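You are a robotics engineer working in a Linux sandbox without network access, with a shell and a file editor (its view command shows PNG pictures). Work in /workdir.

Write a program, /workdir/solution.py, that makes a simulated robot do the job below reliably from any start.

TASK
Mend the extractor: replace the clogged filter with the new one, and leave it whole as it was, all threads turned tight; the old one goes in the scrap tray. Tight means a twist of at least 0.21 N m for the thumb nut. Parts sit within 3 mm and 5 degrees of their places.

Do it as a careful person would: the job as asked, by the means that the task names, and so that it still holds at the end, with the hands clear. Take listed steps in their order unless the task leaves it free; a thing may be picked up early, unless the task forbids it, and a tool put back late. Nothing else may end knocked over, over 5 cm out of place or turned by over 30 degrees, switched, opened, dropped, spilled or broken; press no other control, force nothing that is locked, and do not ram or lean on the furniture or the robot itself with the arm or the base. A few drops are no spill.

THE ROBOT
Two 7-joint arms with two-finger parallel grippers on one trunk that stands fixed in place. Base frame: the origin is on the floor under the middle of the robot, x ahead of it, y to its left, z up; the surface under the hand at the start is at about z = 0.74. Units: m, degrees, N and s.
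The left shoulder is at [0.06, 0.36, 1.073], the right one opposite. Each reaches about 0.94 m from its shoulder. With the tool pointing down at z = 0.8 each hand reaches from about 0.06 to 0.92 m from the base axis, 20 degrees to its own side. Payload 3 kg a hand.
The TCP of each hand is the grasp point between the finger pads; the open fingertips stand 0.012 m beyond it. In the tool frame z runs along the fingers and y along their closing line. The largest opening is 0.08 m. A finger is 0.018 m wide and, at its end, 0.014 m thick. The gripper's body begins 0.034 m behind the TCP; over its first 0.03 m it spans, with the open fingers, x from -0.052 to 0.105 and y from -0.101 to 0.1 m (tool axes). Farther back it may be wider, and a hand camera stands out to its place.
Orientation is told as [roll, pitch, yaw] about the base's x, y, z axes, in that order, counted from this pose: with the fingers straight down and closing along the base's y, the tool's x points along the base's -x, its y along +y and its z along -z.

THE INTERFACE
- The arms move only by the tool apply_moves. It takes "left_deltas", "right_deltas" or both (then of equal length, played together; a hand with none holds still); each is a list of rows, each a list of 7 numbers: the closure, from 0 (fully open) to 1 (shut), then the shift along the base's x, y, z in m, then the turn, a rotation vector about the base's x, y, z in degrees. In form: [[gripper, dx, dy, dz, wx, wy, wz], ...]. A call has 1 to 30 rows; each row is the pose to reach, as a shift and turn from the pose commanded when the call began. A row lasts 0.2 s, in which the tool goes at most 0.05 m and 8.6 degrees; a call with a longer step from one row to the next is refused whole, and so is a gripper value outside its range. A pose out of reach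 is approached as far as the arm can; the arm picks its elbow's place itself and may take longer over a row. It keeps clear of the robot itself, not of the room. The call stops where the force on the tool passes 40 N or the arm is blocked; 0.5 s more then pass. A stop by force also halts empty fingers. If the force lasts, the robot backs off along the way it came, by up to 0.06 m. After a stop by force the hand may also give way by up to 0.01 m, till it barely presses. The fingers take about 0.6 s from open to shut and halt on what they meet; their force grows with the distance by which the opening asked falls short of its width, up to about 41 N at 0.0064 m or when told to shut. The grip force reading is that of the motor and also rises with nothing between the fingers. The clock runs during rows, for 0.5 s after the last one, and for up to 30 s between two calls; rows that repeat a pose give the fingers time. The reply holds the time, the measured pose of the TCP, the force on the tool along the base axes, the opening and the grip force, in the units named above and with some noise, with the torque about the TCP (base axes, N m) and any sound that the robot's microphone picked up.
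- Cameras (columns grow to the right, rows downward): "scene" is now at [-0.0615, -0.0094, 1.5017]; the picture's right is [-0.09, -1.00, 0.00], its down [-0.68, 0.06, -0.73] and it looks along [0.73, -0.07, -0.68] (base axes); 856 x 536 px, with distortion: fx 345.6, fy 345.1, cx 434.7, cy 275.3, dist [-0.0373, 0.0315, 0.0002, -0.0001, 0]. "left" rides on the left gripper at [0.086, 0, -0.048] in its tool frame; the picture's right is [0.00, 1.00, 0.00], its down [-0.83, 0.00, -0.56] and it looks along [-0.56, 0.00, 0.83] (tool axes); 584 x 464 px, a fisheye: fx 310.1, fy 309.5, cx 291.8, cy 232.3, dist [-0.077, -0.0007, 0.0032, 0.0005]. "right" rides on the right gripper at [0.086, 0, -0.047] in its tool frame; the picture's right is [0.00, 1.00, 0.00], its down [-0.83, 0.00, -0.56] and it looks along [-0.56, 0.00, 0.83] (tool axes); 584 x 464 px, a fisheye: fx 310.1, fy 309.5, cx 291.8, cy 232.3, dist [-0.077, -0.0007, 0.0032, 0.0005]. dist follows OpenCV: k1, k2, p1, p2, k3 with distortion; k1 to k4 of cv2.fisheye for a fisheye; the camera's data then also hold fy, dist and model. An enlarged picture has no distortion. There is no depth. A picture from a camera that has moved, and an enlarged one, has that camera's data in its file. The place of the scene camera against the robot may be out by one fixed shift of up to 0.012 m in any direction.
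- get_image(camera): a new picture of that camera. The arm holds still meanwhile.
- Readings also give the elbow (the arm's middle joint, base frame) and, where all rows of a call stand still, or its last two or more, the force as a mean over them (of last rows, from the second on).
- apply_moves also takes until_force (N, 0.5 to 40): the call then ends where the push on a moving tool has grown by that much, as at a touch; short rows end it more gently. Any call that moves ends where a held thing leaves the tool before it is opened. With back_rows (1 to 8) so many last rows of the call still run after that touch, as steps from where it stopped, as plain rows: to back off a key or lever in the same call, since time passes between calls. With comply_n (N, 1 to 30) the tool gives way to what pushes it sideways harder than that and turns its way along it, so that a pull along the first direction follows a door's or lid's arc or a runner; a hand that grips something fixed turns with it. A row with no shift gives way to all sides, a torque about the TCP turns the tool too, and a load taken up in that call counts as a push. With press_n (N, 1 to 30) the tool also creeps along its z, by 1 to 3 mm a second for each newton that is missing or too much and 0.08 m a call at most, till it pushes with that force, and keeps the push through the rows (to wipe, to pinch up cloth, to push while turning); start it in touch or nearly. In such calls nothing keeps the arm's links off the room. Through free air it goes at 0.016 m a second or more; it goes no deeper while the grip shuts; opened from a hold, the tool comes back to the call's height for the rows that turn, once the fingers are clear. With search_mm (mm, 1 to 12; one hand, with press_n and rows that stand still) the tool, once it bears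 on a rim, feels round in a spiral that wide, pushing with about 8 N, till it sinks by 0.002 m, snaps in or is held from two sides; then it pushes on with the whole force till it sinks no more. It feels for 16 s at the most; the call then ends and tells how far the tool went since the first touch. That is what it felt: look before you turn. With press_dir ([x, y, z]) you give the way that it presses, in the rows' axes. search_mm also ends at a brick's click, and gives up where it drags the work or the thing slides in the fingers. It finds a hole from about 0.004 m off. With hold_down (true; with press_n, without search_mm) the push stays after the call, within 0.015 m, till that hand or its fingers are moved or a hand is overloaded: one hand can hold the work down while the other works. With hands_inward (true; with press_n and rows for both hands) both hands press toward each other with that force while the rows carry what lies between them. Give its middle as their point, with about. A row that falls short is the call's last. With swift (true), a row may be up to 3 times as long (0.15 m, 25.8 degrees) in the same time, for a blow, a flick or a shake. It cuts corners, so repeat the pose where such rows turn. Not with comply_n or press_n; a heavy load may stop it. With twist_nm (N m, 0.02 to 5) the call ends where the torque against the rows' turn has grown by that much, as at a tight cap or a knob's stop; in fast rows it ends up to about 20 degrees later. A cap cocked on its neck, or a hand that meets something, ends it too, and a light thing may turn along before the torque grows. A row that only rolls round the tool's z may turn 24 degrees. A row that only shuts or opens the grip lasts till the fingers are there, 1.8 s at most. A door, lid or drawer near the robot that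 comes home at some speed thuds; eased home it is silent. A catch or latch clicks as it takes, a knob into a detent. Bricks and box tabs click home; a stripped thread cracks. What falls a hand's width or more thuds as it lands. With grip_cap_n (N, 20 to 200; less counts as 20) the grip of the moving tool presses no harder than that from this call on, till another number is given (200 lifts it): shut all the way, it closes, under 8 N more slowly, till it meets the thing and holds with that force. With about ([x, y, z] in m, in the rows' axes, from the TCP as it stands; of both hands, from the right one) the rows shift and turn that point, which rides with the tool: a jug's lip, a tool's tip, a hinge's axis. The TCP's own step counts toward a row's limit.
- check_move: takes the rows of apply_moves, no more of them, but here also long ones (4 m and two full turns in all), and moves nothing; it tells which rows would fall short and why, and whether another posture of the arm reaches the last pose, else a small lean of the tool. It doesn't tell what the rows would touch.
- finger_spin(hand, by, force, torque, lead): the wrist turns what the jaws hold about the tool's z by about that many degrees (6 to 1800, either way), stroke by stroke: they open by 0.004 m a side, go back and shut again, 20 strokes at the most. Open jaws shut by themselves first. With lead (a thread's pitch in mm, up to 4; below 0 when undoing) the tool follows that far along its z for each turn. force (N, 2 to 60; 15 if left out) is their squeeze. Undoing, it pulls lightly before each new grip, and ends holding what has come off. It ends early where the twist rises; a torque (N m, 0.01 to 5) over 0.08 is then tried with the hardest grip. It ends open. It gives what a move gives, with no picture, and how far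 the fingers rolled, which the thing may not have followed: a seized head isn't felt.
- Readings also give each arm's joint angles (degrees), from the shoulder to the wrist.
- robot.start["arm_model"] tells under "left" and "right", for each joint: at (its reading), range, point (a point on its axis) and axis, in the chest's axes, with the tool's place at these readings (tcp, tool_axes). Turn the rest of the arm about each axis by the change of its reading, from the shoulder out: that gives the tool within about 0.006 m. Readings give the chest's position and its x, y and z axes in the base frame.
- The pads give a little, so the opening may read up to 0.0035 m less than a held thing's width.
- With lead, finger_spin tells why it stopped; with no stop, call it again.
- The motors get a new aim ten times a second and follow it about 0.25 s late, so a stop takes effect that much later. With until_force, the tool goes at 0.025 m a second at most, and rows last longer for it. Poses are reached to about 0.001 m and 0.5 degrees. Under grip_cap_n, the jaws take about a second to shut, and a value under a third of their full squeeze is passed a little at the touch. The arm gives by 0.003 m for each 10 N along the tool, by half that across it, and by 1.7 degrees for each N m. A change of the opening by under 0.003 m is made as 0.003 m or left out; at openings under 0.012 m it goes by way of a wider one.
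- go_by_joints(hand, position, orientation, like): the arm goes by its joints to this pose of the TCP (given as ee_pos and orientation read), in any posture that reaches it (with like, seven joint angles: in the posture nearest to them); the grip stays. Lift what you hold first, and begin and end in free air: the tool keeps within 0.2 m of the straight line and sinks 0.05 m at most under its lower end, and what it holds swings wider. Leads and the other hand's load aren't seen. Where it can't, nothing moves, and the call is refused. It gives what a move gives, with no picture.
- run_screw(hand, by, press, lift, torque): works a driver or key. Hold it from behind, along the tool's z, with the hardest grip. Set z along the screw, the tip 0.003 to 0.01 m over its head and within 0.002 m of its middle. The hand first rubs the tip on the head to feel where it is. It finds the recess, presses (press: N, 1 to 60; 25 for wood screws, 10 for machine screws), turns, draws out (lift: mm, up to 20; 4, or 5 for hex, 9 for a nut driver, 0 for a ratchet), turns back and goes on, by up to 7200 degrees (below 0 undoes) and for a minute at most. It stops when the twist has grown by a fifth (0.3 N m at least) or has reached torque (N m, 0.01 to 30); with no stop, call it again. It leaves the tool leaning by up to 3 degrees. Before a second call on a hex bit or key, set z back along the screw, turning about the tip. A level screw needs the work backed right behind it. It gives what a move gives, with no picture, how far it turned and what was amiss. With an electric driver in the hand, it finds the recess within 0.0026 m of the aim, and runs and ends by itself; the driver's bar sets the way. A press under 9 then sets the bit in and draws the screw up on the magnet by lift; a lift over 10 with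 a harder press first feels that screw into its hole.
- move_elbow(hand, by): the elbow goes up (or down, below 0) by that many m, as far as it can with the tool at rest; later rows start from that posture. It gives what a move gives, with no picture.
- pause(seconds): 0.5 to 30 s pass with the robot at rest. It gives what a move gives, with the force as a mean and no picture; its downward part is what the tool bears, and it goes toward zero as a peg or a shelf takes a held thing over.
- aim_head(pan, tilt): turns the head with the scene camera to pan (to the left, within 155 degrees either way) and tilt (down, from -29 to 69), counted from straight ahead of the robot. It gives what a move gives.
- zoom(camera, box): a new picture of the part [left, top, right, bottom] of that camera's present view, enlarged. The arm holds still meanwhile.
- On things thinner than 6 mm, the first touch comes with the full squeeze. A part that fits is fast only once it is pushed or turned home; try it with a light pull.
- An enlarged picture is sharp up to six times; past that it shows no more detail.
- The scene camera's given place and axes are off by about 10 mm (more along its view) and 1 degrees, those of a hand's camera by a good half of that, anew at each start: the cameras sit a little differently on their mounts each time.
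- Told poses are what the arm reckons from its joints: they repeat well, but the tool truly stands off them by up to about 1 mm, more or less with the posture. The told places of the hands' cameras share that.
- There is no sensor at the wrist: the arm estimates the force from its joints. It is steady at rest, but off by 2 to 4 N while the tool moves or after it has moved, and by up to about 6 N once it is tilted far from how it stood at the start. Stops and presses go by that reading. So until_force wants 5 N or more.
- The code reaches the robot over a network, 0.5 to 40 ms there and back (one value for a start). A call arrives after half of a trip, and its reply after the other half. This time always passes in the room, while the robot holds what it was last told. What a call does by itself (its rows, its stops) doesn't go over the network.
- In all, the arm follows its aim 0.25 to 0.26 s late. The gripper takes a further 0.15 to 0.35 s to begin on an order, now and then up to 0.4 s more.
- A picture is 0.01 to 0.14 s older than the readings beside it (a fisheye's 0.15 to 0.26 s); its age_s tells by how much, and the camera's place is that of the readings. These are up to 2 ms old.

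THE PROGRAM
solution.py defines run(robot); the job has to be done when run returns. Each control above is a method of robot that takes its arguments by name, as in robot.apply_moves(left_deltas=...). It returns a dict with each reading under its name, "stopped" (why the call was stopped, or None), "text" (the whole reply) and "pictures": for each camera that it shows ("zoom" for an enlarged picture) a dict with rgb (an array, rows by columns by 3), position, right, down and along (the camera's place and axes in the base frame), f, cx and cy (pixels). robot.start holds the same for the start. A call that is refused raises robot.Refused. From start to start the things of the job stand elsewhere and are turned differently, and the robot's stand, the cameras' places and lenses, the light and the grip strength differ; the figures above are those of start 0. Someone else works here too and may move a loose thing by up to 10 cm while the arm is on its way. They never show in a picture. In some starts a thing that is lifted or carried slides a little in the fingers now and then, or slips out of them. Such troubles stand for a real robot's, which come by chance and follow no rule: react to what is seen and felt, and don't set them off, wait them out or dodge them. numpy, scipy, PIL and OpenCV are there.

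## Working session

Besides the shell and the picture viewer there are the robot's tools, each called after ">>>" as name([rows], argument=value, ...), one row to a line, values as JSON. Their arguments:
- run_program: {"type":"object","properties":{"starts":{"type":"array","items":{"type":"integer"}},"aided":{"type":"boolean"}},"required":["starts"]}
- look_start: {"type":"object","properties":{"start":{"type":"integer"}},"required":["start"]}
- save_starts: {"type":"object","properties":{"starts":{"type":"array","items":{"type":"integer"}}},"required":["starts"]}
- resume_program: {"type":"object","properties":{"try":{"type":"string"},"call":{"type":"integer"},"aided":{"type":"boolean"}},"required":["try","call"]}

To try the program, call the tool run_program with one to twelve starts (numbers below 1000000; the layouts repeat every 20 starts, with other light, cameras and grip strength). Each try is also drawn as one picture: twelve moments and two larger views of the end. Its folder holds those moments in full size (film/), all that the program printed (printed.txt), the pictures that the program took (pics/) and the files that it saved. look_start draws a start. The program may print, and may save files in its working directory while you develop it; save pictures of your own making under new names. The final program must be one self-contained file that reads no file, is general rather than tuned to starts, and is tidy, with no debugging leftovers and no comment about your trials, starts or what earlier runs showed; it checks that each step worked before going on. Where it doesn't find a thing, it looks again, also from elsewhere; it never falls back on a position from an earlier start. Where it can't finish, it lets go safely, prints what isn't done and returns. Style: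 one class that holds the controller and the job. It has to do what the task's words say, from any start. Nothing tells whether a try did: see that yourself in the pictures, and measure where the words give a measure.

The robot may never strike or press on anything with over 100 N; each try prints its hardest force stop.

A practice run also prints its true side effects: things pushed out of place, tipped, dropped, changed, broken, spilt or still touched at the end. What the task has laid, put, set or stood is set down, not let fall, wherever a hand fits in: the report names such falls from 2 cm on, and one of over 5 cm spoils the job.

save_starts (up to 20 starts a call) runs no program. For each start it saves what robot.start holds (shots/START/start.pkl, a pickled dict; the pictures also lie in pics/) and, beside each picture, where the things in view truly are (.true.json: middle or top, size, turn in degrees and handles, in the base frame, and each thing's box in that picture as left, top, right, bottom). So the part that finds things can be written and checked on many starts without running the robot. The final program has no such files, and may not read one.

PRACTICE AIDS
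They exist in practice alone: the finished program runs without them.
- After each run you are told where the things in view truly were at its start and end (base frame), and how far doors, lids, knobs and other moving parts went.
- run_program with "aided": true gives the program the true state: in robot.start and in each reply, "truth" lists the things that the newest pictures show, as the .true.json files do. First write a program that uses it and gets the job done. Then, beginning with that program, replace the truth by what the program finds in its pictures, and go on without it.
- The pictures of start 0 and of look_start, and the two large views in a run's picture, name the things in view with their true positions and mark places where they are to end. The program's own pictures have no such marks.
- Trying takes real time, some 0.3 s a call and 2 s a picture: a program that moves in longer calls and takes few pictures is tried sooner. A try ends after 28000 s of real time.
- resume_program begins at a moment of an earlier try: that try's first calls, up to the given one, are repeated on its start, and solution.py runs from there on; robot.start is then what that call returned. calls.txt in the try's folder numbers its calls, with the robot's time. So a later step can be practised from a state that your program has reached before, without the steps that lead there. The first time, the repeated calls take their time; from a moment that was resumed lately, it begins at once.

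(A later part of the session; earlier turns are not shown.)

```bash
cd /workdir && sed -n 930,1380p solution.py
```

```text
    def locate(self, name):
        """Measure a thing from two sides with the hand's camera, till it lies where the camera is aimed."""
        shape, last, riders = SHAPES[name], self.poses[name], self.riders(name)
        recognise = self.recognise_covered if "cover" in riders and self.is_seated("cover") else self.recognise

        def assume(pose):
            pose = min((pose @ twin for twin in shape.twins), key=lambda twin: norm(offset(last, twin)[1]))
            self.poses.update({name: pose, **{part: pose @ local for part, local in riders.items()}})
        for guess, yaws in self.guesses(name, riders):
            for _ in range(3):
                middle = placed(guess, shape.middle)
                if stretch(self.hand, middle) > SIGHT:
                    self.use_hand_for(middle)
                guess = recognise(name, self.look_around(middle, 0.7 * shape.radius + 0.03, yaws), guess)
                if guess is None:
                    break
                assume(guess)
                if norm(placed(guess, shape.middle) - middle) < 0.012:
                    self.lost.discard(name)
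                    return
            assume(last)
        self.lost.add(name)
        raise RuntimeError(f"the {name} is not to be found")

    def confirm(self, name, tolerance):
        """Make sure by one more look that nobody has moved a thing, if enough of it shows."""
        shape, pose = SHAPES[name], self.poses[name]
        self.settle()
        view = self.look(placed(pose, shape.middle), 0.7 * shape.radius + 0.03)
        if self.held:
            view.blockers += solids_at(SHAPES[self.held.name], self.tool @ self.held.pose)
        fit = fit_edges([view], shape, pose, STANDING, self.solids(name), (0.003, 0.002, 0.001))
        if fit.edges > 20 and (fit.support < 0.3 or norm(offset(pose, fit.pose)[0]) > tolerance):
            raise RuntimeError(f"the {name} has moved")

    def survey(self):
        """Find the things of the job and the bare table, and learn how the cameras truly sit."""
        self.use("right")
        for view in self.overviews():
            self.poses = {}
            cover = self.spot("cover", view, [ASSEMBLY["cover"][2, 3]])
            if cover is None:
                continue
            self.assemble(cover)
            others = {name: self.spot(name, view) for name in ("scrap tray", "new filter")}
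            if all(pose is not None for pose in others.values()):
                break
        else:
            raise RuntimeError("the extractor, the new filter and the scrap tray are not all in sight")
        for hand in sorted(SIDES, key=lambda hand: -stretch(hand, self.poses["first nut"][:3, 3])):
            self.use(hand)
            self.calibrate()
        eye, true = view.pose[:3, 3], self.poses["cover"][:3, 3]
        turn = np.degrees(np.cross(unit(cover[:3, 3] - eye), unit(true - eye)))
        view.pose = moved(view.pose, turn=turn)
        self.mounts["scene"] = inv(view.told) @ view.pose
        for name, rough in others.items():
            pose = self.spot(name, view)
            self.poses[name] = rough if pose is None else pose
        self.room = bare_table(view, SPOTS, CELL)
        self.corners = np.percentile(SPOTS[self.room > 0, :2], [0, 100], axis=0)
        far_ends = np.max(SPOTS[..., 0] * (self.room > 0), axis=0)
        farthest = max(pose[0, 3] for pose in self.poses.values())
        self.corners[1, 0] = max(np.percentile(far_ends[far_ends > 0], 30), farthest + 0.1)

    def assemble(self, cover):
        self.poses.update({name: cover @ inv(ASSEMBLY["cover"]) @ pose for name, pose in ASSEMBLY.items()})

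    def calibrate(self):
        """Fit the mount of the hand's camera, so that the cover shows at one place from all sides."""
        height, place = ASSEMBLY["cover"][2, 3], self.poses["cover"][:3, 3]
        self.poses, self.mounts[self.hand] = {}, np.eye(4)
        views, sightings = [], []
        for yaw, lift in ((20, 0.06), (65, 0), (-5, 0), (-45, 0.06), (-85, 0)):
            views.append(self.look_from(place, 0.095 if sightings else 0.12, yaw, TRAVEL + lift))
            cover = self.spot("cover", views[-1], height + np.linspace(-0.01, 0.01, 5))
            if cover is not None and norm(cover[:3, 3] - place) < (0.04 if sightings else 0.08):
                sightings.append((views[-1], cover))
                place = cover[:3, 3]
        if len(sightings) < 2:
            raise RuntimeError("the hand does not see the cover")
        cover, mount = reconcile(*zip(*sightings), TABLE + height)
        for windows in ((0.005, 0.004, 0.003), (0.003, 0.002, 0.0015, 0.001, 0.001)):
            self.assemble(cover)
            fit = fit_edges(views, COVER, at_height(cover, TABLE + height), (0.02, 0.02, 0.0002, 0.001, 0.001, 5),
                            self.solids("cover"), windows, mount)
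            cover, mount = fit.pose, fit.mount
        if fit.support < 0.68:
            raise RuntimeError("the views of the cover do not agree")
        self.mounts[self.hand] = mount
        self.assemble(cover)

    # ---- planning a grasp and where it leads

    def effort(self, grasp, tool):
        """How awkward a pose is for the hand, opened for a grasp; infinite where it doesn't fit or reach."""
        joint, hand = wrist(self.hand, tool), hand_model(grasp.width + SLACK)
        reach = norm(joint - SHOULDERS[self.hand])
        roll = abs(yaw_of(self.hand, tool) - easy_yaw(self.hand, joint))
        if reach > 0.715 or roll > 150:
            return np.inf
        obstacles, gaps = self.obstacles(grasp.name), []
        for height in (0, 0.01, 0.03, 0.06):
            gaps.append(clearance(hand, raised(tool, height), obstacles))
            if gaps[-1] < 0.001:
                return np.inf
        if distance_to(self.solids(grasp.name), joint) < 0.07:
            return np.inf
        points = placed(tool, hand.points)
        cells = np.clip((points[:, :2] - SPOTS[0, 0, :2]) // CELL, 0, np.array(self.room.shape) - 1).astype(int)
        over_clutter = np.mean((self.room[tuple(cells.T)] == 0) & (points[:, 2] < TABLE + 0.12))
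        return (tilt(tool @ DOWN) / 40 + (roll / 150) ** 2 + max(reach - 0.69, 0) / 0.03
                + max(0.01 - min(gaps[1:]), 0) / 0.005 + 2 * over_clutter)

    def grasps(self, name):
        """The easiest ways to take a part. quarters tells by how many quarter turns each leaves it lying."""
        shape, pose = SHAPES[name], self.poses[name]
        floor, grasps = placed(pose, shape.points)[:, 2].min(), []
        for (rank, width), twin, pitch in product(enumerate(shape.grips), shape.twins, range(-165, 181, 15)):
            tool = pose @ twin @ shape.grips[width] @ tool_pose(pitch=pitch) @ frame((0, 0, -0.005))
            if tilt(tool @ DOWN) < 62:
                quarters = 2 * ((pitch + 135) // 270) if shape is COVER else (pitch + (29 if pitch > 0 else 30)) // 90
                lowest = max(floor + 0.0015 - placed(tool, hand_model(width + SLACK).points)[:, 2].min(), 0)
                cost = 4 * abs(quarters) + abs(pitch - 90 * quarters) / 60 + 2 * rank
                grasps += [SimpleNamespace(name=name, width=width, twin=twin, pitch=pitch, quarters=quarters,
                                           tool=raised(tool, lift), kind=len(grasps), cost=cost + 100 * lift)
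                           for lift in np.arange(lowest, 0.0105, 0.003)]
        found = []
        for grasp in sorted(grasps, key=lambda grasp: grasp.cost):
            if found and grasp.cost > found[0].cost + 0.2:
                break
            if all(other.kind != grasp.kind for other in found):
                grasp.cost += self.effort(grasp, grasp.tool)
                grasp.pose, hand = inv(grasp.tool) @ pose, hand_model(grasp.width + SLACK)
                if (grasp.cost < (found[4].cost if len(found) > 4 else np.inf)
                        and clearance(hand, grasp.tool, [(shape, pose)]) > 0.001 and self.in_reach(grasp.tool)):
                    found = sorted([*found, grasp], key=lambda grasp: grasp.cost)
        return found[:5]

    def seat_of(self, name):
        return self.poses[SEATS[name].holder] @ SEATS[name].pose

    def free_spots(self, name):
        """Bare places of the table for a part: near it, away from the edge, and in reach of the hand to seat it.

        A part that has to be righted needs more room and reach, and a nut keeps off the ways of the larger parts.
        """
        here, seat, middle = self.poses[name][:3, 3], self.seat_of(name)[:3, 3], self.poses["extractor"][:3, 3]
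        room = np.minimum(self.room, distance_to(self.solids(name), SPOTS + [0, 0, 0.005]))
        spare = room - SHAPES[name].radius
        cost = norm((SPOTS - here)[..., :2], axis=2) + 3 * (0.075 - spare).clip(0) + 30 * (0.015 - spare).clip(0)
        if tilt(self.poses[name]) > 45:
            cost += 8 * (0.135 - room).clip(0) + 8 * (stretch(self.hand, SPOTS) - 0.58).clip(0)
        cost += 1.5 * abs(SPOTS[..., 0] - SPOTS[..., 0].clip(*self.corners[:, 0] + [0.2, -0.2]))
        cost += 4 * (abs(SPOTS[..., 1] - middle[1]) - 0.23).clip(0)
        if name in STUDS:
            ends = [self.poses[other][:3, 3] for other in ("scrap tray", "new filter")]
            for end in (*ends, next(self.free_spots("cover"))[0]):
                cost += 2 * (0.12 - off_route(SPOTS, middle, end)).clip(0)
        seating = self.hand if stretch(self.hand, seat) < 0.76 else min(SIDES, key=lambda hand: stretch(hand, seat))
        for hand in (self.hand, seating):
            cost += 5 * (abs(stretch(hand, SPOTS) - 0.54) - 0.14).clip(0)
        for _ in range(3):
            spot = SPOTS.reshape(-1, 3)[cost.argmin()]
            yield spot, cost.min()
            cost[norm(SPOTS - spot, axis=2) < 0.08] = np.inf

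    def destinations(self, grasp, spots):
        """Poses of the hand that put the grasped part on its seat, or else as upright as it gets on these spots.

        A part that is not righted yet is turned so that the next grasp comes easy.
        """
        shape, least = SHAPES[grasp.name], -60 if grasp.width == PLATE_WIDTH else -30
        if not spots and abs(grasp.pitch) <= (0 if shape is NUT else 30):
            for twin in [grasp.twin] if shape is COVER else shape.twins:
                yield self.seat_of(grasp.name) @ twin @ inv(grasp.pose @ grasp.twin), 0
        for (spot, cost), yaw in product(spots, range(0, 360, 30)):
            tool = tool_pose(spot, yaw, np.clip(grasp.pitch - 90 * grasp.quarters, least, 52))
            lowest = min(placed(tool @ grasp.pose, shape.points)[:, 2].min(),
                         placed(tool, hand_model(grasp.width + SLACK).points)[:, 2].min() - 0.002)
            righting = tool_pose(spot + [0, 0, 0.02], yaw + 180 * (grasp.quarters == -1), 35)
            later = min(3 * self.effort(grasp, righting) - 2, 8) if grasp.quarters else 0
            yield raised(tool, TABLE - lowest), 5 * cost + later

    def in_reach(self, *tools):
        goals = [pose for tool in tools for pose in (aloft(tool), tool, aloft(tool))]
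        poses = [pose for leg in zip((self.aim, *goals), goals) for pose in glide(self.hand, *leg, 1.0, 60)]
        rows = as_rows(self.aim, poses, [self.opening] * len(poses))
        return "fall short" not in self.call(self.robot.check_move, **{f"{self.hand}_deltas": rows})["text"]

    def choose(self, grasps, to_seat):
        """The easiest grasp with its destination, and whether that is the part's seat."""
        for direct in (True, False) if to_seat else (False,):
            spots = [] if direct or not grasps else list(self.free_spots(grasps[0].name))
            plans = [(grasp.cost + cost + abs(yaw_of(self.hand, tool) - yaw_of(self.hand, grasp.tool)) / 120,
                      grasp, tool) for grasp in grasps for tool, cost in self.destinations(grasp, spots)]
            plans.sort(key=lambda plan: plan[0])
            for first in range(0, len(plans), 40):
                rated = [(cost + self.effort(*plan), *plan) for cost, *plan in plans[first:first + 40]]
                for cost, grasp, tool in sorted(rated, key=lambda plan: plan[0])[:8]:
                    if cost < np.inf and self.in_reach(*([] if self.held else [grasp.tool]), tool):
                        return grasp, tool @ grasp.pose, direct
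        raise RuntimeError("the hand cannot get at the part")

    # ---- moving a part

    def is_seated(self, name):
        shape, seat = SHAPES[name], SEATS[name]
        local = inv(self.seat_of(name)) @ self.poses[name]
        off = placed(local, shape.middle) - shape.middle
        askew = min(norm(offset(np.eye(4), local @ twin)[1]) if shape is COVER else tilt(local @ twin)
                    for twin in shape.twins)
        return norm(off[:2]) < seat.tolerance and abs(off[2]) < 0.002 + seat.tolerance / 6 and askew < 3

    def is_parked(self, name):
        return tilt(self.poses[name]) < 3 and self.poses[name][2, 3] < TABLE + 0.003

    def bring(self, name, to_seat=False):
        """Move a part to its seat, or else to a free spot of the table, and see that it is there."""
        done = self.seated if to_seat else self.parked
        if name not in done:
            self.seated.discard(name)
            self.parked.discard(name)
            self.retry(self.shift, name, to_seat, tries=6)
            done.add(name)

    def shift(self, name, to_seat):
        """A part that lies on its side or back, or too far for one arm, goes by way of the table."""
        holder = SEATS[name].holder
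        for _ in range(5):
            self.use_hand_for(self.poses[name][:3, 3], self.seat_of(name)[:3, 3] if to_seat else None)
            if name in self.riders("extractor"):
                self.locate("extractor")
            self.locate(name)
            if to_seat and stretch(self.hand, self.poses[holder][:3, 3]) < SIGHT:
                self.locate(holder)
            try:
                grasp, goal, direct = self.choose(self.grasps(name), to_seat)
            except RuntimeError:
                self.use(next(hand for hand in SIDES if hand != self.hand))
                self.locate(name)
                grasp, goal, direct = self.choose(self.grasps(name), to_seat=False)
            self.pick(grasp)
            self.put(goal, direct)
            if direct == to_seat:
                self.locate(name)
                if self.is_seated(name) if to_seat else self.is_parked(name):
                    return
        raise RuntimeError(f"the {name} does not stay as it is put")

    def grip(self, name, tool, width):
        """Come down on a part from above and shut the fingers on it."""
        self.travel(raised(tool, 0.045), width + SLACK)
        self.confirm(name, 0.0025)
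        self.move(raised(tool, 0.002), step=0.01, until_force=12)
        self.move_exactly(tool)
        self.set_fingers(0)
        if abs(self.reading("gripper_width") - width) > 0.004:
            raise RuntimeError(f"the fingers missed the {name}")

    def pick(self, grasp):
        self.grip(grasp.name, grasp.tool, grasp.width)
        self.held = grasp
        grasp.seen = self.look_at_held(grasp.pose, 0.5)

    def look_at_held(self, start, support):
        """A fit of the held part in the tool frame. If it has less support than this near the start, search."""
        shape = SHAPES[self.held.name]
        view = self.look(placed(self.tool @ start, shape.middle), shape.radius + 0.015)
        view.pose = self.cameras[self.hand] @ self.mounts[self.hand]
        view.blockers = hand_model(self.held.width).seen.solids
        fits = [fit_edges([view], shape, start, IN_FINGERS)]
        if fits[0].support < support:
            slides = product((0, -0.006, 0.006), (0, 0.004, 0.009, 0.014, 0.019), (0, -12, 12, -28, 28))
            fits += [fit_edges([view], shape, frame((x, 0, z), pitch=swing) @ start, IN_FINGERS)
                     for x, z, swing in slides]
        return max(fits, key=lambda fit: fit.evidence + 0.05 * fit.edges * (fit is fits[0]))

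    def follow_slide(self):
        """Allow for how far the held part has slid in the fingers since the last look."""
        before = self.held.seen
        fit = self.look_at_held(before.pose, before.support - 0.08)
        shift, turn = offset(before.pose, fit.pose)
        if fit.support < 0.7 * before.support:
            raise RuntimeError(f"the {self.held.name} is not to be seen in the fingers")
        if norm(shift) > 0.0005 or norm(turn) > 1:
            self.held.pose, self.held.seen = fit.pose @ inv(before.pose) @ self.held.pose, fit

    def carry(self, goal):
        """Take the held part to above its goal: low, but so that it clears everything even if it slides down."""
        shape, obstacles = SHAPES[self.held.name], self.obstacles(None)
        path = [self.aim] + glide(self.hand, self.aim, goal @ inv(self.held.pose), 0.015, 6)
        heights = []
        for tool in path:
            while min(clearance(hand_model(self.held.width), tool, obstacles),
                      clearance(shape, raised(tool, -0.02) @ self.held.pose, obstacles)) < 0.012:
                tool = raised(tool, 0.004)
            heights.append(tool[2, 3])
        heights = ndimage.maximum_filter1d(heights, 3)
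        heights = np.minimum(np.maximum.accumulate(heights), np.maximum.accumulate(heights[::-1])[::-1])
        self.move(at_height(path[0], heights[0]), step=0.008)
        self.move(*map(at_height, path[1:], heights[1:]), step=0.025)

    def lower(self, tool):
        """Sink in small steps toward a pose till the part bears. Returns how far above the pose that was."""
        spare = clearance(hand_model(self.held.width), tool, [])
        for height in np.arange(self.aim[2, 3] - tool[2, 3] - 0.0012, -min(spare, 0.006), -0.0012):
            self.move(raised(tool, height))
            if self.tool[2, 3] - self.aim[2, 3] > (0.0017 if self.reading("wrist_force")[2] > 4.5 else 0.003):
                break
        return self.tool[2, 3] - tool[2, 3]

    def put(self, goal, on_seat):
        """Carry the held part to its goal and set it down. Where a seat doesn't take it, feel around."""
        name, width = self.held.name, self.held.width
        seat, asides = SEATS[name], [(0, 0)]
        self.carry(goal)
        if on_seat:
            self.confirm(seat.holder, seat.tolerance / 2 + 0.002)
            asides += [*circle(seat.play, 6), *circle(2 * seat.play, 8)]
        for aside in asides:
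            self.follow_slide()
            tool = goal @ inv(self.held.pose)
            tool = moved(tool, standing(tool)[:3, :2] @ aside)
            above = raised(tool, seat.depth * on_seat + 0.003)
            if self.aim[2, 3] > above[2, 3] + 0.005:
                self.move(at_height(above, self.aim[2, 3]), above, step=0.01, until_force=10)
            self.move_exactly(above)
            if self.lower(tool) < min(0.8 * seat.tolerance, 0.012) or not on_seat:
                break
            self.move(above)
        else:
            raise RuntimeError(f"the {name} does not go into its place")
        self.poses[name], self.held = self.tool @ self.held.pose, None
        self.move(at_height(self.aim, self.tool[2, 3]))
        self.set_fingers(width + SLACK)
        self.move(raised(self.aim, 0.04), step=0.02)

    # ---- turning the nuts

    def on_thread(self, nut, tool, turn=0.0):
        """The hand's pose after a turn of the nut, at the height to which the thread then takes it."""
        sunk = LEAD * np.clip(self.threaded[nut] - turn, 0, THREAD)
        return at_height(moved(tool, turn=(0, 0, turn)), TABLE + SEATS[nut].pose[2, 3] + NUT.size[2] - sunk)

    def take_nut(self, nut, way):
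        """Grip a nut on its stud, wound up for strokes of a quarter turn that pass the cover's handle."""
        self.use_hand_for(self.poses[nut][:3, 3])
        self.locate("extractor")
        self.locate(nut)
        place = self.poses[nut][:3, 3]
        if norm((place - self.seat_of(nut)[:3, 3])[:2]) > 0.005 or tilt(self.poses[nut]) > 10:
            self.threaded[nut] = None
            self.seated.discard(nut)
            raise RuntimeError(f"the {nut} is not on its stud")
        easy = easy_yaw(self.hand, place)
        yaw = easy + wrapped(heading(self.poses["extractor"][:3, 0]) - easy, 180) - 45 * way
        tool = self.on_thread(nut, tool_pose(place, yaw))
        self.grip(nut, tool, NUT_WIDTH)
        return tool

    def centred(self, start):
        """A shift toward where the shut fingers feel the nut, so that they don't drag the extractor about."""
        closing = self.tool[:3, 1] * [1, 1, 0]
        felt = 0.8 * closing * (closing @ offset(self.aim, self.tool)[0])
        return felt + 0.05 * offset(self.aim, start)[0] * [1, 1, 0]

    def turn_nut(self, nut, angle):
        """Turn the gripped nut. The hand bears down meanwhile, or the light extractor would turn along."""
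        angles = np.linspace(0, angle, 3 + int(abs(angle) / 31))
        stopped = self.play([raised(self.on_thread(nut, self.aim, turn), -BEARING) for turn in angles])
        self.threaded[nut] -= angle
        if stopped:
            raise RuntimeError(stopped)

    def regrip(self, nut, angle, shift):
        """Ease off, open, turn the wrist back and shut again."""
        back = [moved(self.on_thread(nut, self.aim), turn=(0, 0, turn)) for turn in (0, *np.linspace(0, angle, 5))]
        stopped = self.play(back + [moved(back[-1], shift)] * 2, [0] + [NUT_WIDTH + 0.8 * SLACK] * 6 + [0])
        if stopped or abs(self.reading("gripper_width") - NUT_WIDTH) > 0.003:
            raise RuntimeError(f"the fingers lost the {nut}")

    def release_nut(self, nut):
        self.move(self.on_thread(nut, self.tool))
        self.poses[nut] = self.aim @ inv(raised(NUT.grips[NUT_WIDTH], 0.005) @ DOWN)
        self.set_fingers(NUT_WIDTH + SLACK)
        self.move(raised(self.aim, 0.04), step=0.02)

    def comes_off(self, nut):
        """Whether the gripped nut follows a light pull."""
        self.move(self.on_thread(nut, self.aim))
        start, before = self.aim, self.tool[2, 3]
        self.move(raised(start, 0.003), step=0.002)
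        risen = self.tool[2, 3] - before
        self.move(start, step=0.002)
        return risen > 0.0019

    def unscrew(self, nut):
        """Turn a nut till it lies loose on the tip of its stud."""
        self.tight.discard(nut)
        start = self.take_nut(nut, 1)
        for _ in range(40):
            shift = self.centred(start)
            self.turn_nut(nut, 90)
            shift += self.centred(start)
            if self.threaded[nut] < -45 and self.comes_off(nut):
                self.release_nut(nut)
                self.threaded[nut] = None
                return
            self.regrip(nut, -90, shift)
        raise RuntimeError(f"the {nut} does not come off")

    def twist(self):
        """The twist against tightening, as the mean of what the arm reports and what its give tells."""
        return (self.reading("moment")[2] + offset(self.aim, self.tool)[1][2] / GIVE) / 2

    def screw_on(self, nut):
        """Run a nut down in strokes, then in ever smaller steps till its twist measures tight.

        The twist is read right after each step, for it fades as the pads creep.
        """
        self.threaded[nut] = self.threaded[nut] or 0
        start = self.take_nut(nut, -1)
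        shift, idle, twists = self.centred(start), [0.1], [0] * 8
        while np.mean(twists[-2:]) < TIGHT + 0.17 and np.mean(twists[-8:]) < TIGHT + 0.08:
            if self.threaded[nut] > THREAD + 720:
                self.threaded[nut] = 0
                raise RuntimeError(f"the {nut} does not get tight")
            if offset(start, self.aim)[1][2] < -87:
                self.regrip(nut, offset(self.aim, start)[1][2], shift + self.centred(start))
                shift = self.centred(start)
            step = 6 if max(twists[-2:]) > 0.17 else 15 if self.threaded[nut] > THREAD - 100 else 90
            self.turn_nut(nut, -min(step, max(90 + offset(start, self.aim)[1][2], 6)))
            twists.append(self.twist() - np.median(idle))
            if step == 90 and twists[-1] < 0.17:
                idle.append(self.twist())
        self.release_nut(nut)
        self.locate(nut)
        if abs(self.poses[nut][2, 3] - TABLE - ASSEMBLY[nut][2, 3]) > 0.002 or tilt(self.poses[nut]) > 4:
            raise RuntimeError(f"the {nut} is tight but not down on the cover")
        self.tight.add(nut)
        print(f"The {nut} is tight at {np.mean(twists[-2:]):.2f} N m.")


def run(robot):
    ExtractorRepair(robot).run()
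```

>>> run_program(starts=[900,901,903,905,906,908,910,911,915,917,918,919])

```text
start 900: the program ran to its end; ended at 1341 s after 1017 calls; force stops 0; side effects: none; picture: runs/031_start900/film.png
truly, at the start (base frame, m): fume extractor middle [0.768, 0.025, 0.802], turned -118.0 degrees; new filter middle [0.684, 0.224, 0.775], turned 39.0 degrees; filter cover middle [0.768, 0.025, 0.86], turned -118.0 degrees; thumb nut middle [0.794, 0.073, 0.861], turned -118.0 degrees; thumb nut middle [0.742, -0.024, 0.861], turned -118.0 degrees; clogged filter middle [0.768, 0.025, 0.818], turned -118.0 degrees; scrap tray inside top [0.672, -0.216, 0.744], turned -77.0 degrees; scrap tray middle [0.672, -0.216, 0.755], turned -77.0 degrees; spares tray middle [0.708, 0.232, 0.744], turned -82.0 degrees
truly, at the end (base frame, m): fume extractor middle [0.767, 0.026, 0.802], turned -117.0 degrees; new filter middle [0.767, 0.027, 0.818], turned 44.0 degrees; filter cover middle [0.766, 0.026, 0.86], turned -117.0 degrees; thumb nut middle [0.792, 0.075, 0.861], turned -65.0 degrees; thumb nut middle [0.742, -0.023, 0.861], turned -35.0 degrees; clogged filter middle [0.672, -0.216, 0.774], turned -110.0 degrees; scrap tray inside top [0.672, -0.216, 0.744], turned -77.0 degrees
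The second nut is tight at 0.40 N m.
The first nut is tight at 0.39 N m.
The filter is replaced.

start 901: the program ran to its end; ended at 1435 s after 1134 calls; force stops 0; side effects: none; picture: runs/031_start901/film.png
truly, at the start (base frame, m): fume extractor middle [0.754, 0.1, 0.802], turned -130.0 degrees; new filter middle [0.739, 0.312, 0.775], turned 130.0 degrees; filter cover middle [0.754, 0.1, 0.86], turned -130.0 degrees; thumb nut middle [0.79, 0.143, 0.861], turned -130.0 degrees; thumb nut middle [0.719, 0.058, 0.861], turned -130.0 degrees; clogged filter middle [0.754, 0.1, 0.818], turned -130.0 degrees; scrap tray inside top [0.659, -0.114, 0.744], turned -91.0 degrees; scrap tray middle [0.659, -0.114, 0.755], turned -91.0 degrees; spares tray middle [0.746, 0.363, 0.744], turned -64.0 degrees
truly, at the end (base frame, m): fume extractor middle [0.752, 0.106, 0.802], turned -127.0 degrees; new filter middle [0.752, 0.106, 0.818], turned 130.0 degrees; filter cover middle [0.752, 0.106, 0.86], turned -127.0 degrees; thumb nut middle [0.786, 0.15, 0.861], turned -70.0 degrees; thumb nut middle [0.719, 0.062, 0.861], turned -73.0 degrees; clogged filter middle [0.659, -0.113, 0.774], turned -122.0 degrees; scrap tray inside top [0.659, -0.114, 0.744], turned -91.0 degrees
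Trying again: stopped in row 4 (left hand): the force on the tool changed by as much as was asked.
Trying again: the first nut has moved.
The second nut is tight at 0.41 N m.
The first nut is tight at 0.39 N m.
The filter is replaced.

start 903: the program ran to its end; ended at 1272 s after 947 calls; force stops 0; side effects: none; picture: runs/031_start903/film.png
truly, at the start (base frame, m): fume extractor middle [0.639, 0.093, 0.802], turned -95.0 degrees; new filter middle [0.619, 0.332, 0.775], turned 31.0 degrees; filter cover middle [0.639, 0.093, 0.86], turned -95.0 degrees; thumb nut middle [0.643, 0.148, 0.861], turned -95.0 degrees; thumb nut middle [0.635, 0.038, 0.861], turned -95.0 degrees; clogged filter middle [0.639, 0.093, 0.818], turned -95.0 degrees; scrap tray inside top [0.636, -0.173, 0.744], turned -84.0 degrees; spares tray middle [0.641, 0.312, 0.744], turned -82.0 degrees; scrap tray middle [0.636, -0.173, 0.755], turned -84.0 degrees
truly, at the end (base frame, m): fume extractor middle [0.637, 0.091, 0.802], turned -95.0 degrees; new filter middle [0.637, 0.091, 0.818], turned 33.0 degrees; filter cover middle [0.636, 0.09, 0.86], turned -95.0 degrees; thumb nut middle [0.641, 0.146, 0.861], turned -46.0 degrees; thumb nut middle [0.632, 0.036, 0.861], turned -37.0 degrees; clogged filter middle [0.636, -0.172, 0.774], turned -99.0 degrees; scrap tray inside top [0.636, -0.173, 0.744], turned -84.0 degrees
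The second nut is tight at 0.38 N m.
The first nut is tight at 0.46 N m.
The filter is replaced.

start 905: the program ran to its end; ended at 1313 s after 971 calls; force stops 0; side effects: none; picture: runs/031_start905/film.png
truly, at the start (base frame, m): fume extractor middle [0.666, 0.002, 0.802], turned -114.0 degrees; new filter middle [0.665, 0.204, 0.775], turned 157.0 degrees; filter cover middle [0.666, 0.002, 0.86], turned -114.0 degrees; thumb nut middle [0.689, 0.052, 0.861], turned -114.0 degrees; thumb nut middle [0.643, -0.048, 0.861], turned -114.0 degrees; clogged filter middle [0.666, 0.002, 0.818], turned -114.0 degrees; scrap tray inside top [0.728, -0.212, 0.744], turned -90.0 degrees; scrap tray middle [0.728, -0.212, 0.755], turned -90.0 degrees; spares tray middle [0.696, 0.249, 0.744], turned -80.0 degrees
truly, at the end (base frame, m): fume extractor middle [0.664, 0.005, 0.802], turned -121.0 degrees; new filter middle [0.665, 0.006, 0.818], turned 144.0 degrees; filter cover middle [0.663, 0.005, 0.86], turned -121.0 degrees; thumb nut middle [0.693, 0.052, 0.861], turned -70.0 degrees; thumb nut middle [0.635, -0.042, 0.861], turned -69.0 degrees; clogged filter middle [0.728, -0.211, 0.774], turned -108.0 degrees; scrap tray inside top [0.728, -0.212, 0.744], turned -90.0 degrees
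Trying again: the old filter slipped out of the fingers.
The second nut is tight at 0.39 N m.
The first nut is tight at 0.42 N m.
The filter is replaced.

start 906: the program ran to its end; ended at 1251 s after 955 calls; force stops 0; side effects: none; picture: runs/031_start906/film.png
truly, at the start (base frame, m): fume extractor middle [0.672, -0.105, 0.802], turned -157.0 degrees; new filter middle [0.739, 0.102, 0.775], turned -139.0 degrees; filter cover middle [0.672, -0.105, 0.86], turned -157.0 degrees; thumb nut middle [0.723, -0.083, 0.861], turned -157.0 degrees; thumb nut middle [0.622, -0.127, 0.861], turned -157.0 degrees; clogged filter middle [0.672, -0.105, 0.818], turned -157.0 degrees; scrap tray inside top [0.777, -0.351, 0.744], turned -116.0 degrees; scrap tray middle [0.777, -0.351, 0.755], turned -116.0 degrees
truly, at the end (base frame, m): fume extractor middle [0.673, -0.104, 0.802], turned -157.0 degrees; new filter middle [0.673, -0.104, 0.818], turned -137.0 degrees; filter cover middle [0.672, -0.104, 0.86], turned -157.0 degrees; thumb nut middle [0.723, -0.083, 0.861], turned -102.0 degrees; thumb nut middle [0.622, -0.126, 0.861], turned -97.0 degrees; clogged filter middle [0.777, -0.352, 0.774], turned -163.0 degrees; scrap tray inside top [0.777, -0.351, 0.744], turned -116.0 degrees
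The second nut is tight at 0.43 N m.
The first nut is tight at 0.47 N m.
The filter is replaced.

start 908: the program ran to its end; ended at 1258 s after 917 calls; force stops 0; side effects: none; picture: runs/031_start908/film.png
truly, at the start (base frame, m): fume extractor middle [0.652, 0.023, 0.802], turned -85.0 degrees; new filter middle [0.603, 0.168, 0.775], turned -83.0 degrees; filter cover middle [0.652, 0.023, 0.86], turned -85.0 degrees; thumb nut middle [0.647, 0.077, 0.861], turned -85.0 degrees; thumb nut middle [0.657, -0.032, 0.861], turned -85.0 degrees; clogged filter middle [0.652, 0.023, 0.818], turned -85.0 degrees; scrap tray inside top [0.576, -0.278, 0.744], turned -111.0 degrees; scrap tray middle [0.576, -0.278, 0.755], turned -111.0 degrees; spares tray middle [0.603, 0.218, 0.744], turned -78.0 degrees; yellow t-shirt middle [0.699, 0.467, 0.772], its own corners (two of the hem, then the upper outer ends) [[0.694, 0.546, 0.741], [0.703, 0.474, 0.741], [0.601, 0.418, 0.741], [0.776, 0.522, 0.741]], the middle of its top edge [0.677, 0.383, 0.745], 20% lying open
truly, at the end (base frame, m): fume extractor middle [0.651, 0.021, 0.802], turned -85.0 degrees; new filter middle [0.651, 0.021, 0.818], turned -83.0 degrees; filter cover middle [0.651, 0.022, 0.86], turned -85.0 degrees; thumb nut middle [0.646, 0.076, 0.861], turned -35.0 degrees; thumb nut middle [0.656, -0.033, 0.861], turned -33.0 degrees; clogged filter middle [0.576, -0.278, 0.774], turned -82.0 degrees; scrap tray inside top [0.576, -0.278, 0.744], turned -111.0 degrees
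The second nut is tight at 0.45 N m.
The first nut is tight at 0.45 N m.
The filter is replaced.

start 910: the program ran to its end; ended at 1236 s after 915 calls; force stops 0; side effects: none; picture: runs/031_start910/film.png
truly, at the start (base frame, m): fume extractor middle [0.509, 0.089, 0.802], turned -59.0 degrees; new filter middle [0.562, 0.28, 0.775], turned -79.0 degrees; filter cover middle [0.509, 0.089, 0.86], turned -59.0 degrees; thumb nut middle [0.481, 0.137, 0.861], turned -59.0 degrees; thumb nut middle [0.537, 0.042, 0.861], turned -59.0 degrees; clogged filter middle [0.509, 0.089, 0.818], turned -59.0 degrees; scrap tray inside top [0.632, -0.187, 0.744], turned -95.0 degrees; spares tray middle [0.619, 0.305, 0.744], turned -96.0 degrees; yellow t-shirt middle [0.749, 0.567, 0.772], its own corners (two of the hem, then the upper outer ends) [[0.744, 0.646, 0.741], [0.753, 0.574, 0.741], [0.651, 0.518, 0.741], [0.826, 0.622, 0.741]], the middle of its top edge [0.727, 0.483, 0.745], 20% lying open; scrap tray middle [0.632, -0.187, 0.755], turned -95.0 degrees
truly, at the end (base frame, m): fume extractor middle [0.506, 0.089, 0.802], turned -61.0 degrees; new filter middle [0.507, 0.089, 0.818], turned -80.0 degrees; filter cover middle [0.507, 0.09, 0.86], turned -61.0 degrees; thumb nut middle [0.479, 0.137, 0.861], turned -13.0 degrees; thumb nut middle [0.533, 0.041, 0.861], turned -5.0 degrees; clogged filter middle [0.633, -0.187, 0.774], turned -65.0 degrees; scrap tray inside top [0.632, -0.187, 0.744], turned -95.0 degrees
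The second nut is tight at 0.41 N m.
The first nut is tight at 0.43 N m.
The filter is replaced.

start 911: the program ran to its end; ended at 1344 s after 1036 calls; force stops 0; side effects: none; picture: runs/031_start911/film.png
truly, at the start (base frame, m): fume extractor middle [0.785, 0.125, 0.802], turned -88.0 degrees; new filter middle [0.644, 0.334, 0.775], turned 13.0 degrees; filter cover middle [0.785, 0.125, 0.86], turned -88.0 degrees; thumb nut middle [0.783, 0.18, 0.861], turned -88.0 degrees; thumb nut middle [0.786, 0.07, 0.861], turned -88.0 degrees; clogged filter middle [0.785, 0.125, 0.818], turned -88.0 degrees; scrap tray inside top [0.731, -0.131, 0.744], turned -97.0 degrees; spares tray middle [0.652, 0.356, 0.744], turned -84.0 degrees; scrap tray middle [0.731, -0.131, 0.755], turned -97.0 degrees
truly, at the end (base frame, m): fume extractor middle [0.784, 0.122, 0.802], turned -86.0 degrees; new filter middle [0.785, 0.123, 0.818], turned 17.0 degrees; filter cover middle [0.785, 0.123, 0.86], turned -85.0 degrees; thumb nut middle [0.78, 0.177, 0.861], turned -39.0 degrees; thumb nut middle [0.788, 0.067, 0.861], turned -29.0 degrees; clogged filter middle [0.73, -0.132, 0.774], turned -65.0 degrees; scrap tray inside top [0.731, -0.131, 0.744], turned -97.0 degrees
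Trying again: stopped in row 5 (left hand): the force on the tool changed by as much as was asked.
Trying again: the new filter slipped out of the fingers.
The second nut is tight at 0.41 N m.
The first nut is tight at 0.39 N m.
The filter is replaced.

start 915: the program ran to its end; ended at 1303 s after 971 calls; force stops 0; side effects: none; picture: runs/031_start915/film.png
truly, at the start (base frame, m): fume extractor middle [0.542, 0.058, 0.802], turned -138.0 degrees; new filter middle [0.599, 0.264, 0.775], turned -83.0 degrees; filter cover middle [0.542, 0.058, 0.86], turned -138.0 degrees; thumb nut middle [0.583, 0.095, 0.861], turned -138.0 degrees; thumb nut middle [0.501, 0.021, 0.861], turned -138.0 degrees; clogged filter middle [0.542, 0.058, 0.818], turned -138.0 degrees; scrap tray inside top [0.635, -0.176, 0.744], turned -102.0 degrees; scrap tray middle [0.635, -0.176, 0.755], turned -102.0 degrees; spares tray middle [0.554, 0.258, 0.744], turned -83.0 degrees
truly, at the end (base frame, m): fume extractor middle [0.542, 0.062, 0.802], turned -142.0 degrees; new filter middle [0.542, 0.062, 0.818], turned -89.0 degrees; filter cover middle [0.543, 0.062, 0.86], turned -142.0 degrees; thumb nut middle [0.585, 0.096, 0.861], turned -124.0 degrees; thumb nut middle [0.499, 0.028, 0.861], turned -86.0 degrees; clogged filter middle [0.636, -0.175, 0.774], turned -132.0 degrees; scrap tray inside top [0.635, -0.176, 0.744], turned -102.0 degrees
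The second nut is tight at 0.38 N m.
The first nut is tight at 0.41 N m.
The filter is replaced.

start 917: the program ran to its end; ended at 1271 s after 945 calls; force stops 0; side effects: none; picture: runs/031_start917/film.png
truly, at the start (base frame, m): fume extractor middle [0.51, 0.078, 0.802], turned -36.0 degrees; new filter middle [0.602, 0.291, 0.775], turned -65.0 degrees; filter cover middle [0.51, 0.078, 0.86], turned -36.0 degrees; thumb nut middle [0.465, 0.11, 0.861], turned -36.0 degrees; thumb nut middle [0.554, 0.045, 0.861], turned -36.0 degrees; clogged filter middle [0.51, 0.078, 0.818], turned -36.0 degrees; scrap tray inside top [0.576, -0.171, 0.744], turned -78.0 degrees; spares tray middle [0.603, 0.34, 0.744], turned -88.0 degrees; scrap tray middle [0.576, -0.171, 0.755], turned -78.0 degrees; yellow t-shirt middle [0.699, 0.567, 0.772], its own corners (two of the hem, then the upper outer ends) [[0.695, 0.646, 0.741], [0.703, 0.574, 0.741], [0.601, 0.518, 0.741], [0.776, 0.622, 0.741]], the middle of its top edge [0.677, 0.483, 0.745], 20% lying open
truly, at the end (base frame, m): fume extractor middle [0.512, 0.076, 0.802], turned -36.0 degrees; new filter middle [0.513, 0.075, 0.818], turned -76.0 degrees; filter cover middle [0.512, 0.077, 0.86], turned -36.0 degrees; thumb nut middle [0.468, 0.108, 0.861], turned -15.0 degrees; thumb nut middle [0.557, 0.044, 0.861], turned 22.0 degrees; clogged filter middle [0.577, -0.17, 0.774], turned -33.0 degrees; scrap tray inside top [0.576, -0.171, 0.744], turned -78.0 degrees
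The second nut is tight at 0.40 N m.
The first nut is tight at 0.39 N m.
The filter is replaced.

start 918: the program ran to its end; ended at 1285 s after 943 calls; force stops 0; side effects: none; picture: runs/031_start918/film.png
truly, at the start (base frame, m): fume extractor middle [0.743, -0.003, 0.802], turned -83.0 degrees; new filter middle [0.644, 0.185, 0.775], turned -89.0 degrees; filter cover middle [0.743, -0.003, 0.86], turned -83.0 degrees; thumb nut middle [0.737, 0.051, 0.861], turned -83.0 degrees; thumb nut middle [0.75, -0.058, 0.861], turned -83.0 degrees; clogged filter middle [0.743, -0.003, 0.818], turned -83.0 degrees; scrap tray inside top [0.704, -0.3, 0.744], turned -99.0 degrees; scrap tray middle [0.704, -0.3, 0.755], turned -99.0 degrees; spares tray middle [0.599, 0.184, 0.744], turned -89.0 degrees
truly, at the end (base frame, m): fume extractor middle [0.743, -0.002, 0.802], turned -80.0 degrees; new filter middle [0.743, -0.003, 0.818], turned -86.0 degrees; filter cover middle [0.742, -0.003, 0.86], turned -79.0 degrees; thumb nut middle [0.733, 0.052, 0.861], turned -27.0 degrees; thumb nut middle [0.753, -0.056, 0.861], turned -30.0 degrees; clogged filter middle [0.704, -0.299, 0.774], turned -82.0 degrees; scrap tray inside top [0.704, -0.3, 0.744], turned -99.0 degrees
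The second nut is tight at 0.46 N m.
The first nut is tight at 0.46 N m.
The filter is replaced.

start 919: the program ran to its end; ended at 1341 s after 1015 calls; force stops 0; side effects: none; picture: runs/031_start919/film.png
truly, at the start (base frame, m): fume extractor middle [0.757, 0.076, 0.802], turned -96.0 degrees; new filter middle [0.713, 0.356, 0.775], turned -157.0 degrees; filter cover middle [0.757, 0.076, 0.86], turned -96.0 degrees; thumb nut middle [0.763, 0.13, 0.861], turned -96.0 degrees; thumb nut middle [0.751, 0.021, 0.861], turned -96.0 degrees; clogged filter middle [0.757, 0.076, 0.818], turned -96.0 degrees; scrap tray inside top [0.726, -0.169, 0.744], turned -105.0 degrees; scrap tray middle [0.726, -0.169, 0.755], turned -105.0 degrees; spares tray middle [0.72, 0.309, 0.744], turned -97.0 degrees
truly, at the end (base frame, m): fume extractor middle [0.757, 0.075, 0.802], turned -95.0 degrees; new filter middle [0.757, 0.074, 0.818], turned -160.0 degrees; filter cover middle [0.757, 0.075, 0.86], turned -94.0 degrees; thumb nut middle [0.761, 0.13, 0.861], turned -43.0 degrees; thumb nut middle [0.752, 0.02, 0.861], turned -40.0 degrees; clogged filter middle [0.727, -0.169, 0.774], turned -92.0 degrees; scrap tray inside top [0.726, -0.169, 0.744], turned -105.0 degrees
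Trying again: the second nut has moved.
The second nut is tight at 0.38 N m.
The first nut is tight at 0.41 N m.
The filter is replaced.
```

View /workdir/runs/031_start911/film.png

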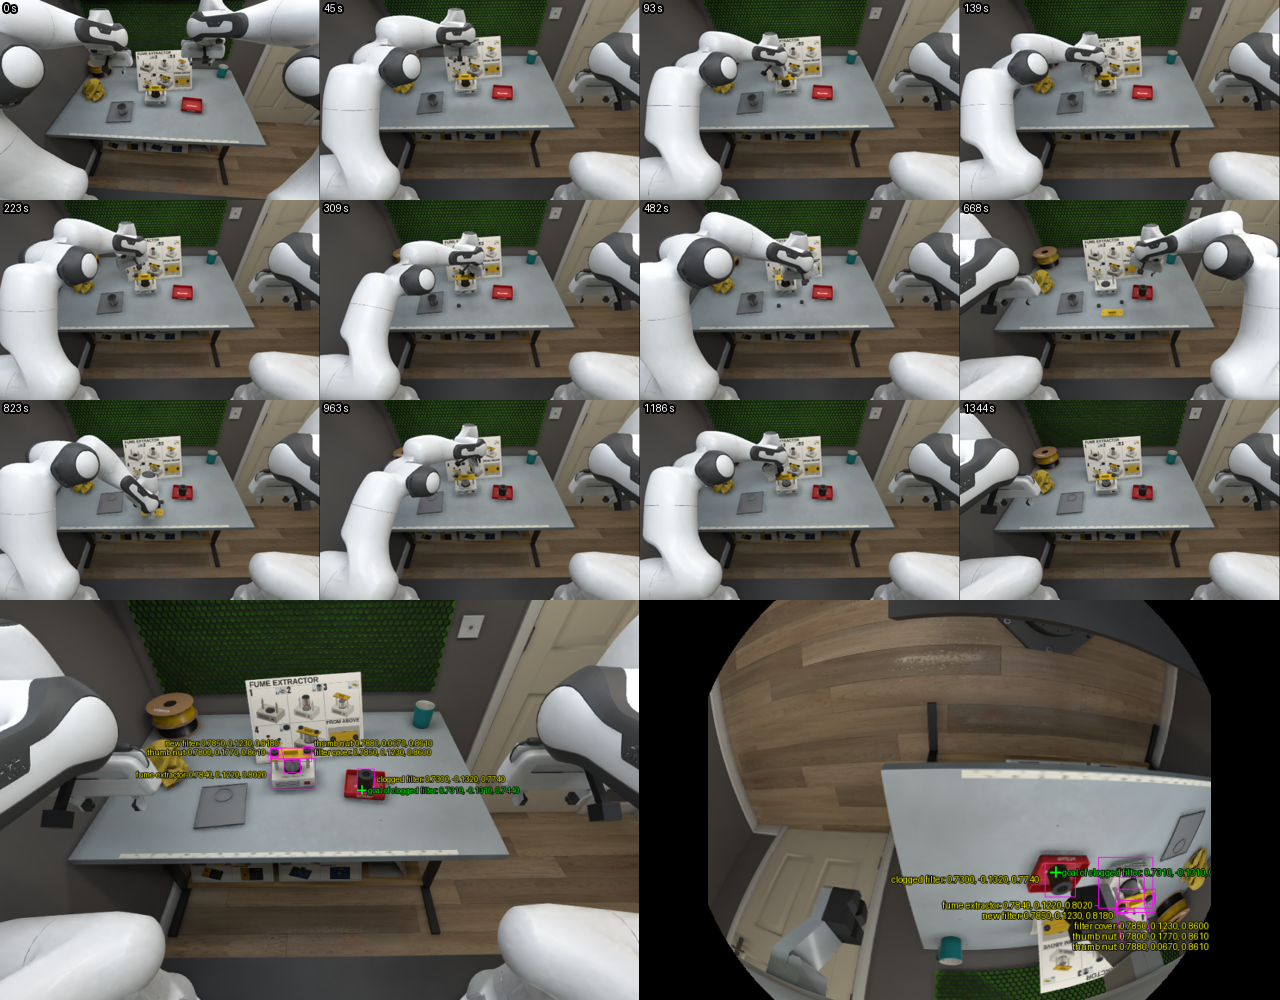

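```bash
cd /workdir; for s in 901 905 911 919; do echo "== $s"; ls runs/031_start$s; cat runs/031_start$s/printed.txt; head -5 runs/031_start$s/calls.txt | cut -c1-250; grep -n -i -E "stop|left the|thud" runs/031_start$s/calls.txt | cut -c1-300 | head; done
```

```text
== 901
calls.txt
film
film.png
pics
printed.txt
solution.py
Trying again: stopped in row 4 (left hand): the force on the tool changed by as much as was asked.
Trying again: the first nut has moved.
The second nut is tight at 0.41 N m.
The first nut is tight at 0.39 N m.
The filter is replaced.
1 1.3 s apply_moves
2 3.4 s go_by_joints
3 4.1 s apply_moves
4 6.6 s go_by_joints
5 7.7 s aim_head
== 905
calls.txt
film
film.png
pics
printed.txt
solution.py
Trying again: the old filter slipped out of the fingers.
The second nut is tight at 0.39 N m.
The first nut is tight at 0.42 N m.
The filter is replaced.
1 1.3 s apply_moves
2 3.6 s go_by_joints
3 4.3 s apply_moves
4 6.9 s go_by_joints
5 8.0 s aim_head
== 911
calls.txt
film
film.png
pics
printed.txt
solution.py
Trying again: stopped in row 5 (left hand): the force on the tool changed by as much as was asked.
Trying again: the new filter slipped out of the fingers.
The second nut is tight at 0.41 N m.
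The first nut is tight at 0.39 N m.
The filter is replaced.
1 1.3 s apply_moves
2 3.7 s go_by_joints
3 4.4 s apply_moves
4 7.3 s go_by_joints
5 8.3 s aim_head
== 919
calls.txt
film
film.png
pics
printed.txt
solution.py
Trying again: the second nut has moved.
The second nut is tight at 0.38 N m.
The first nut is tight at 0.41 N m.
The filter is replaced.
1 1.3 s apply_moves
2 3.0 s go_by_joints
3 3.8 s apply_moves
4 6.1 s go_by_joints
5 7.2 s aim_head
```

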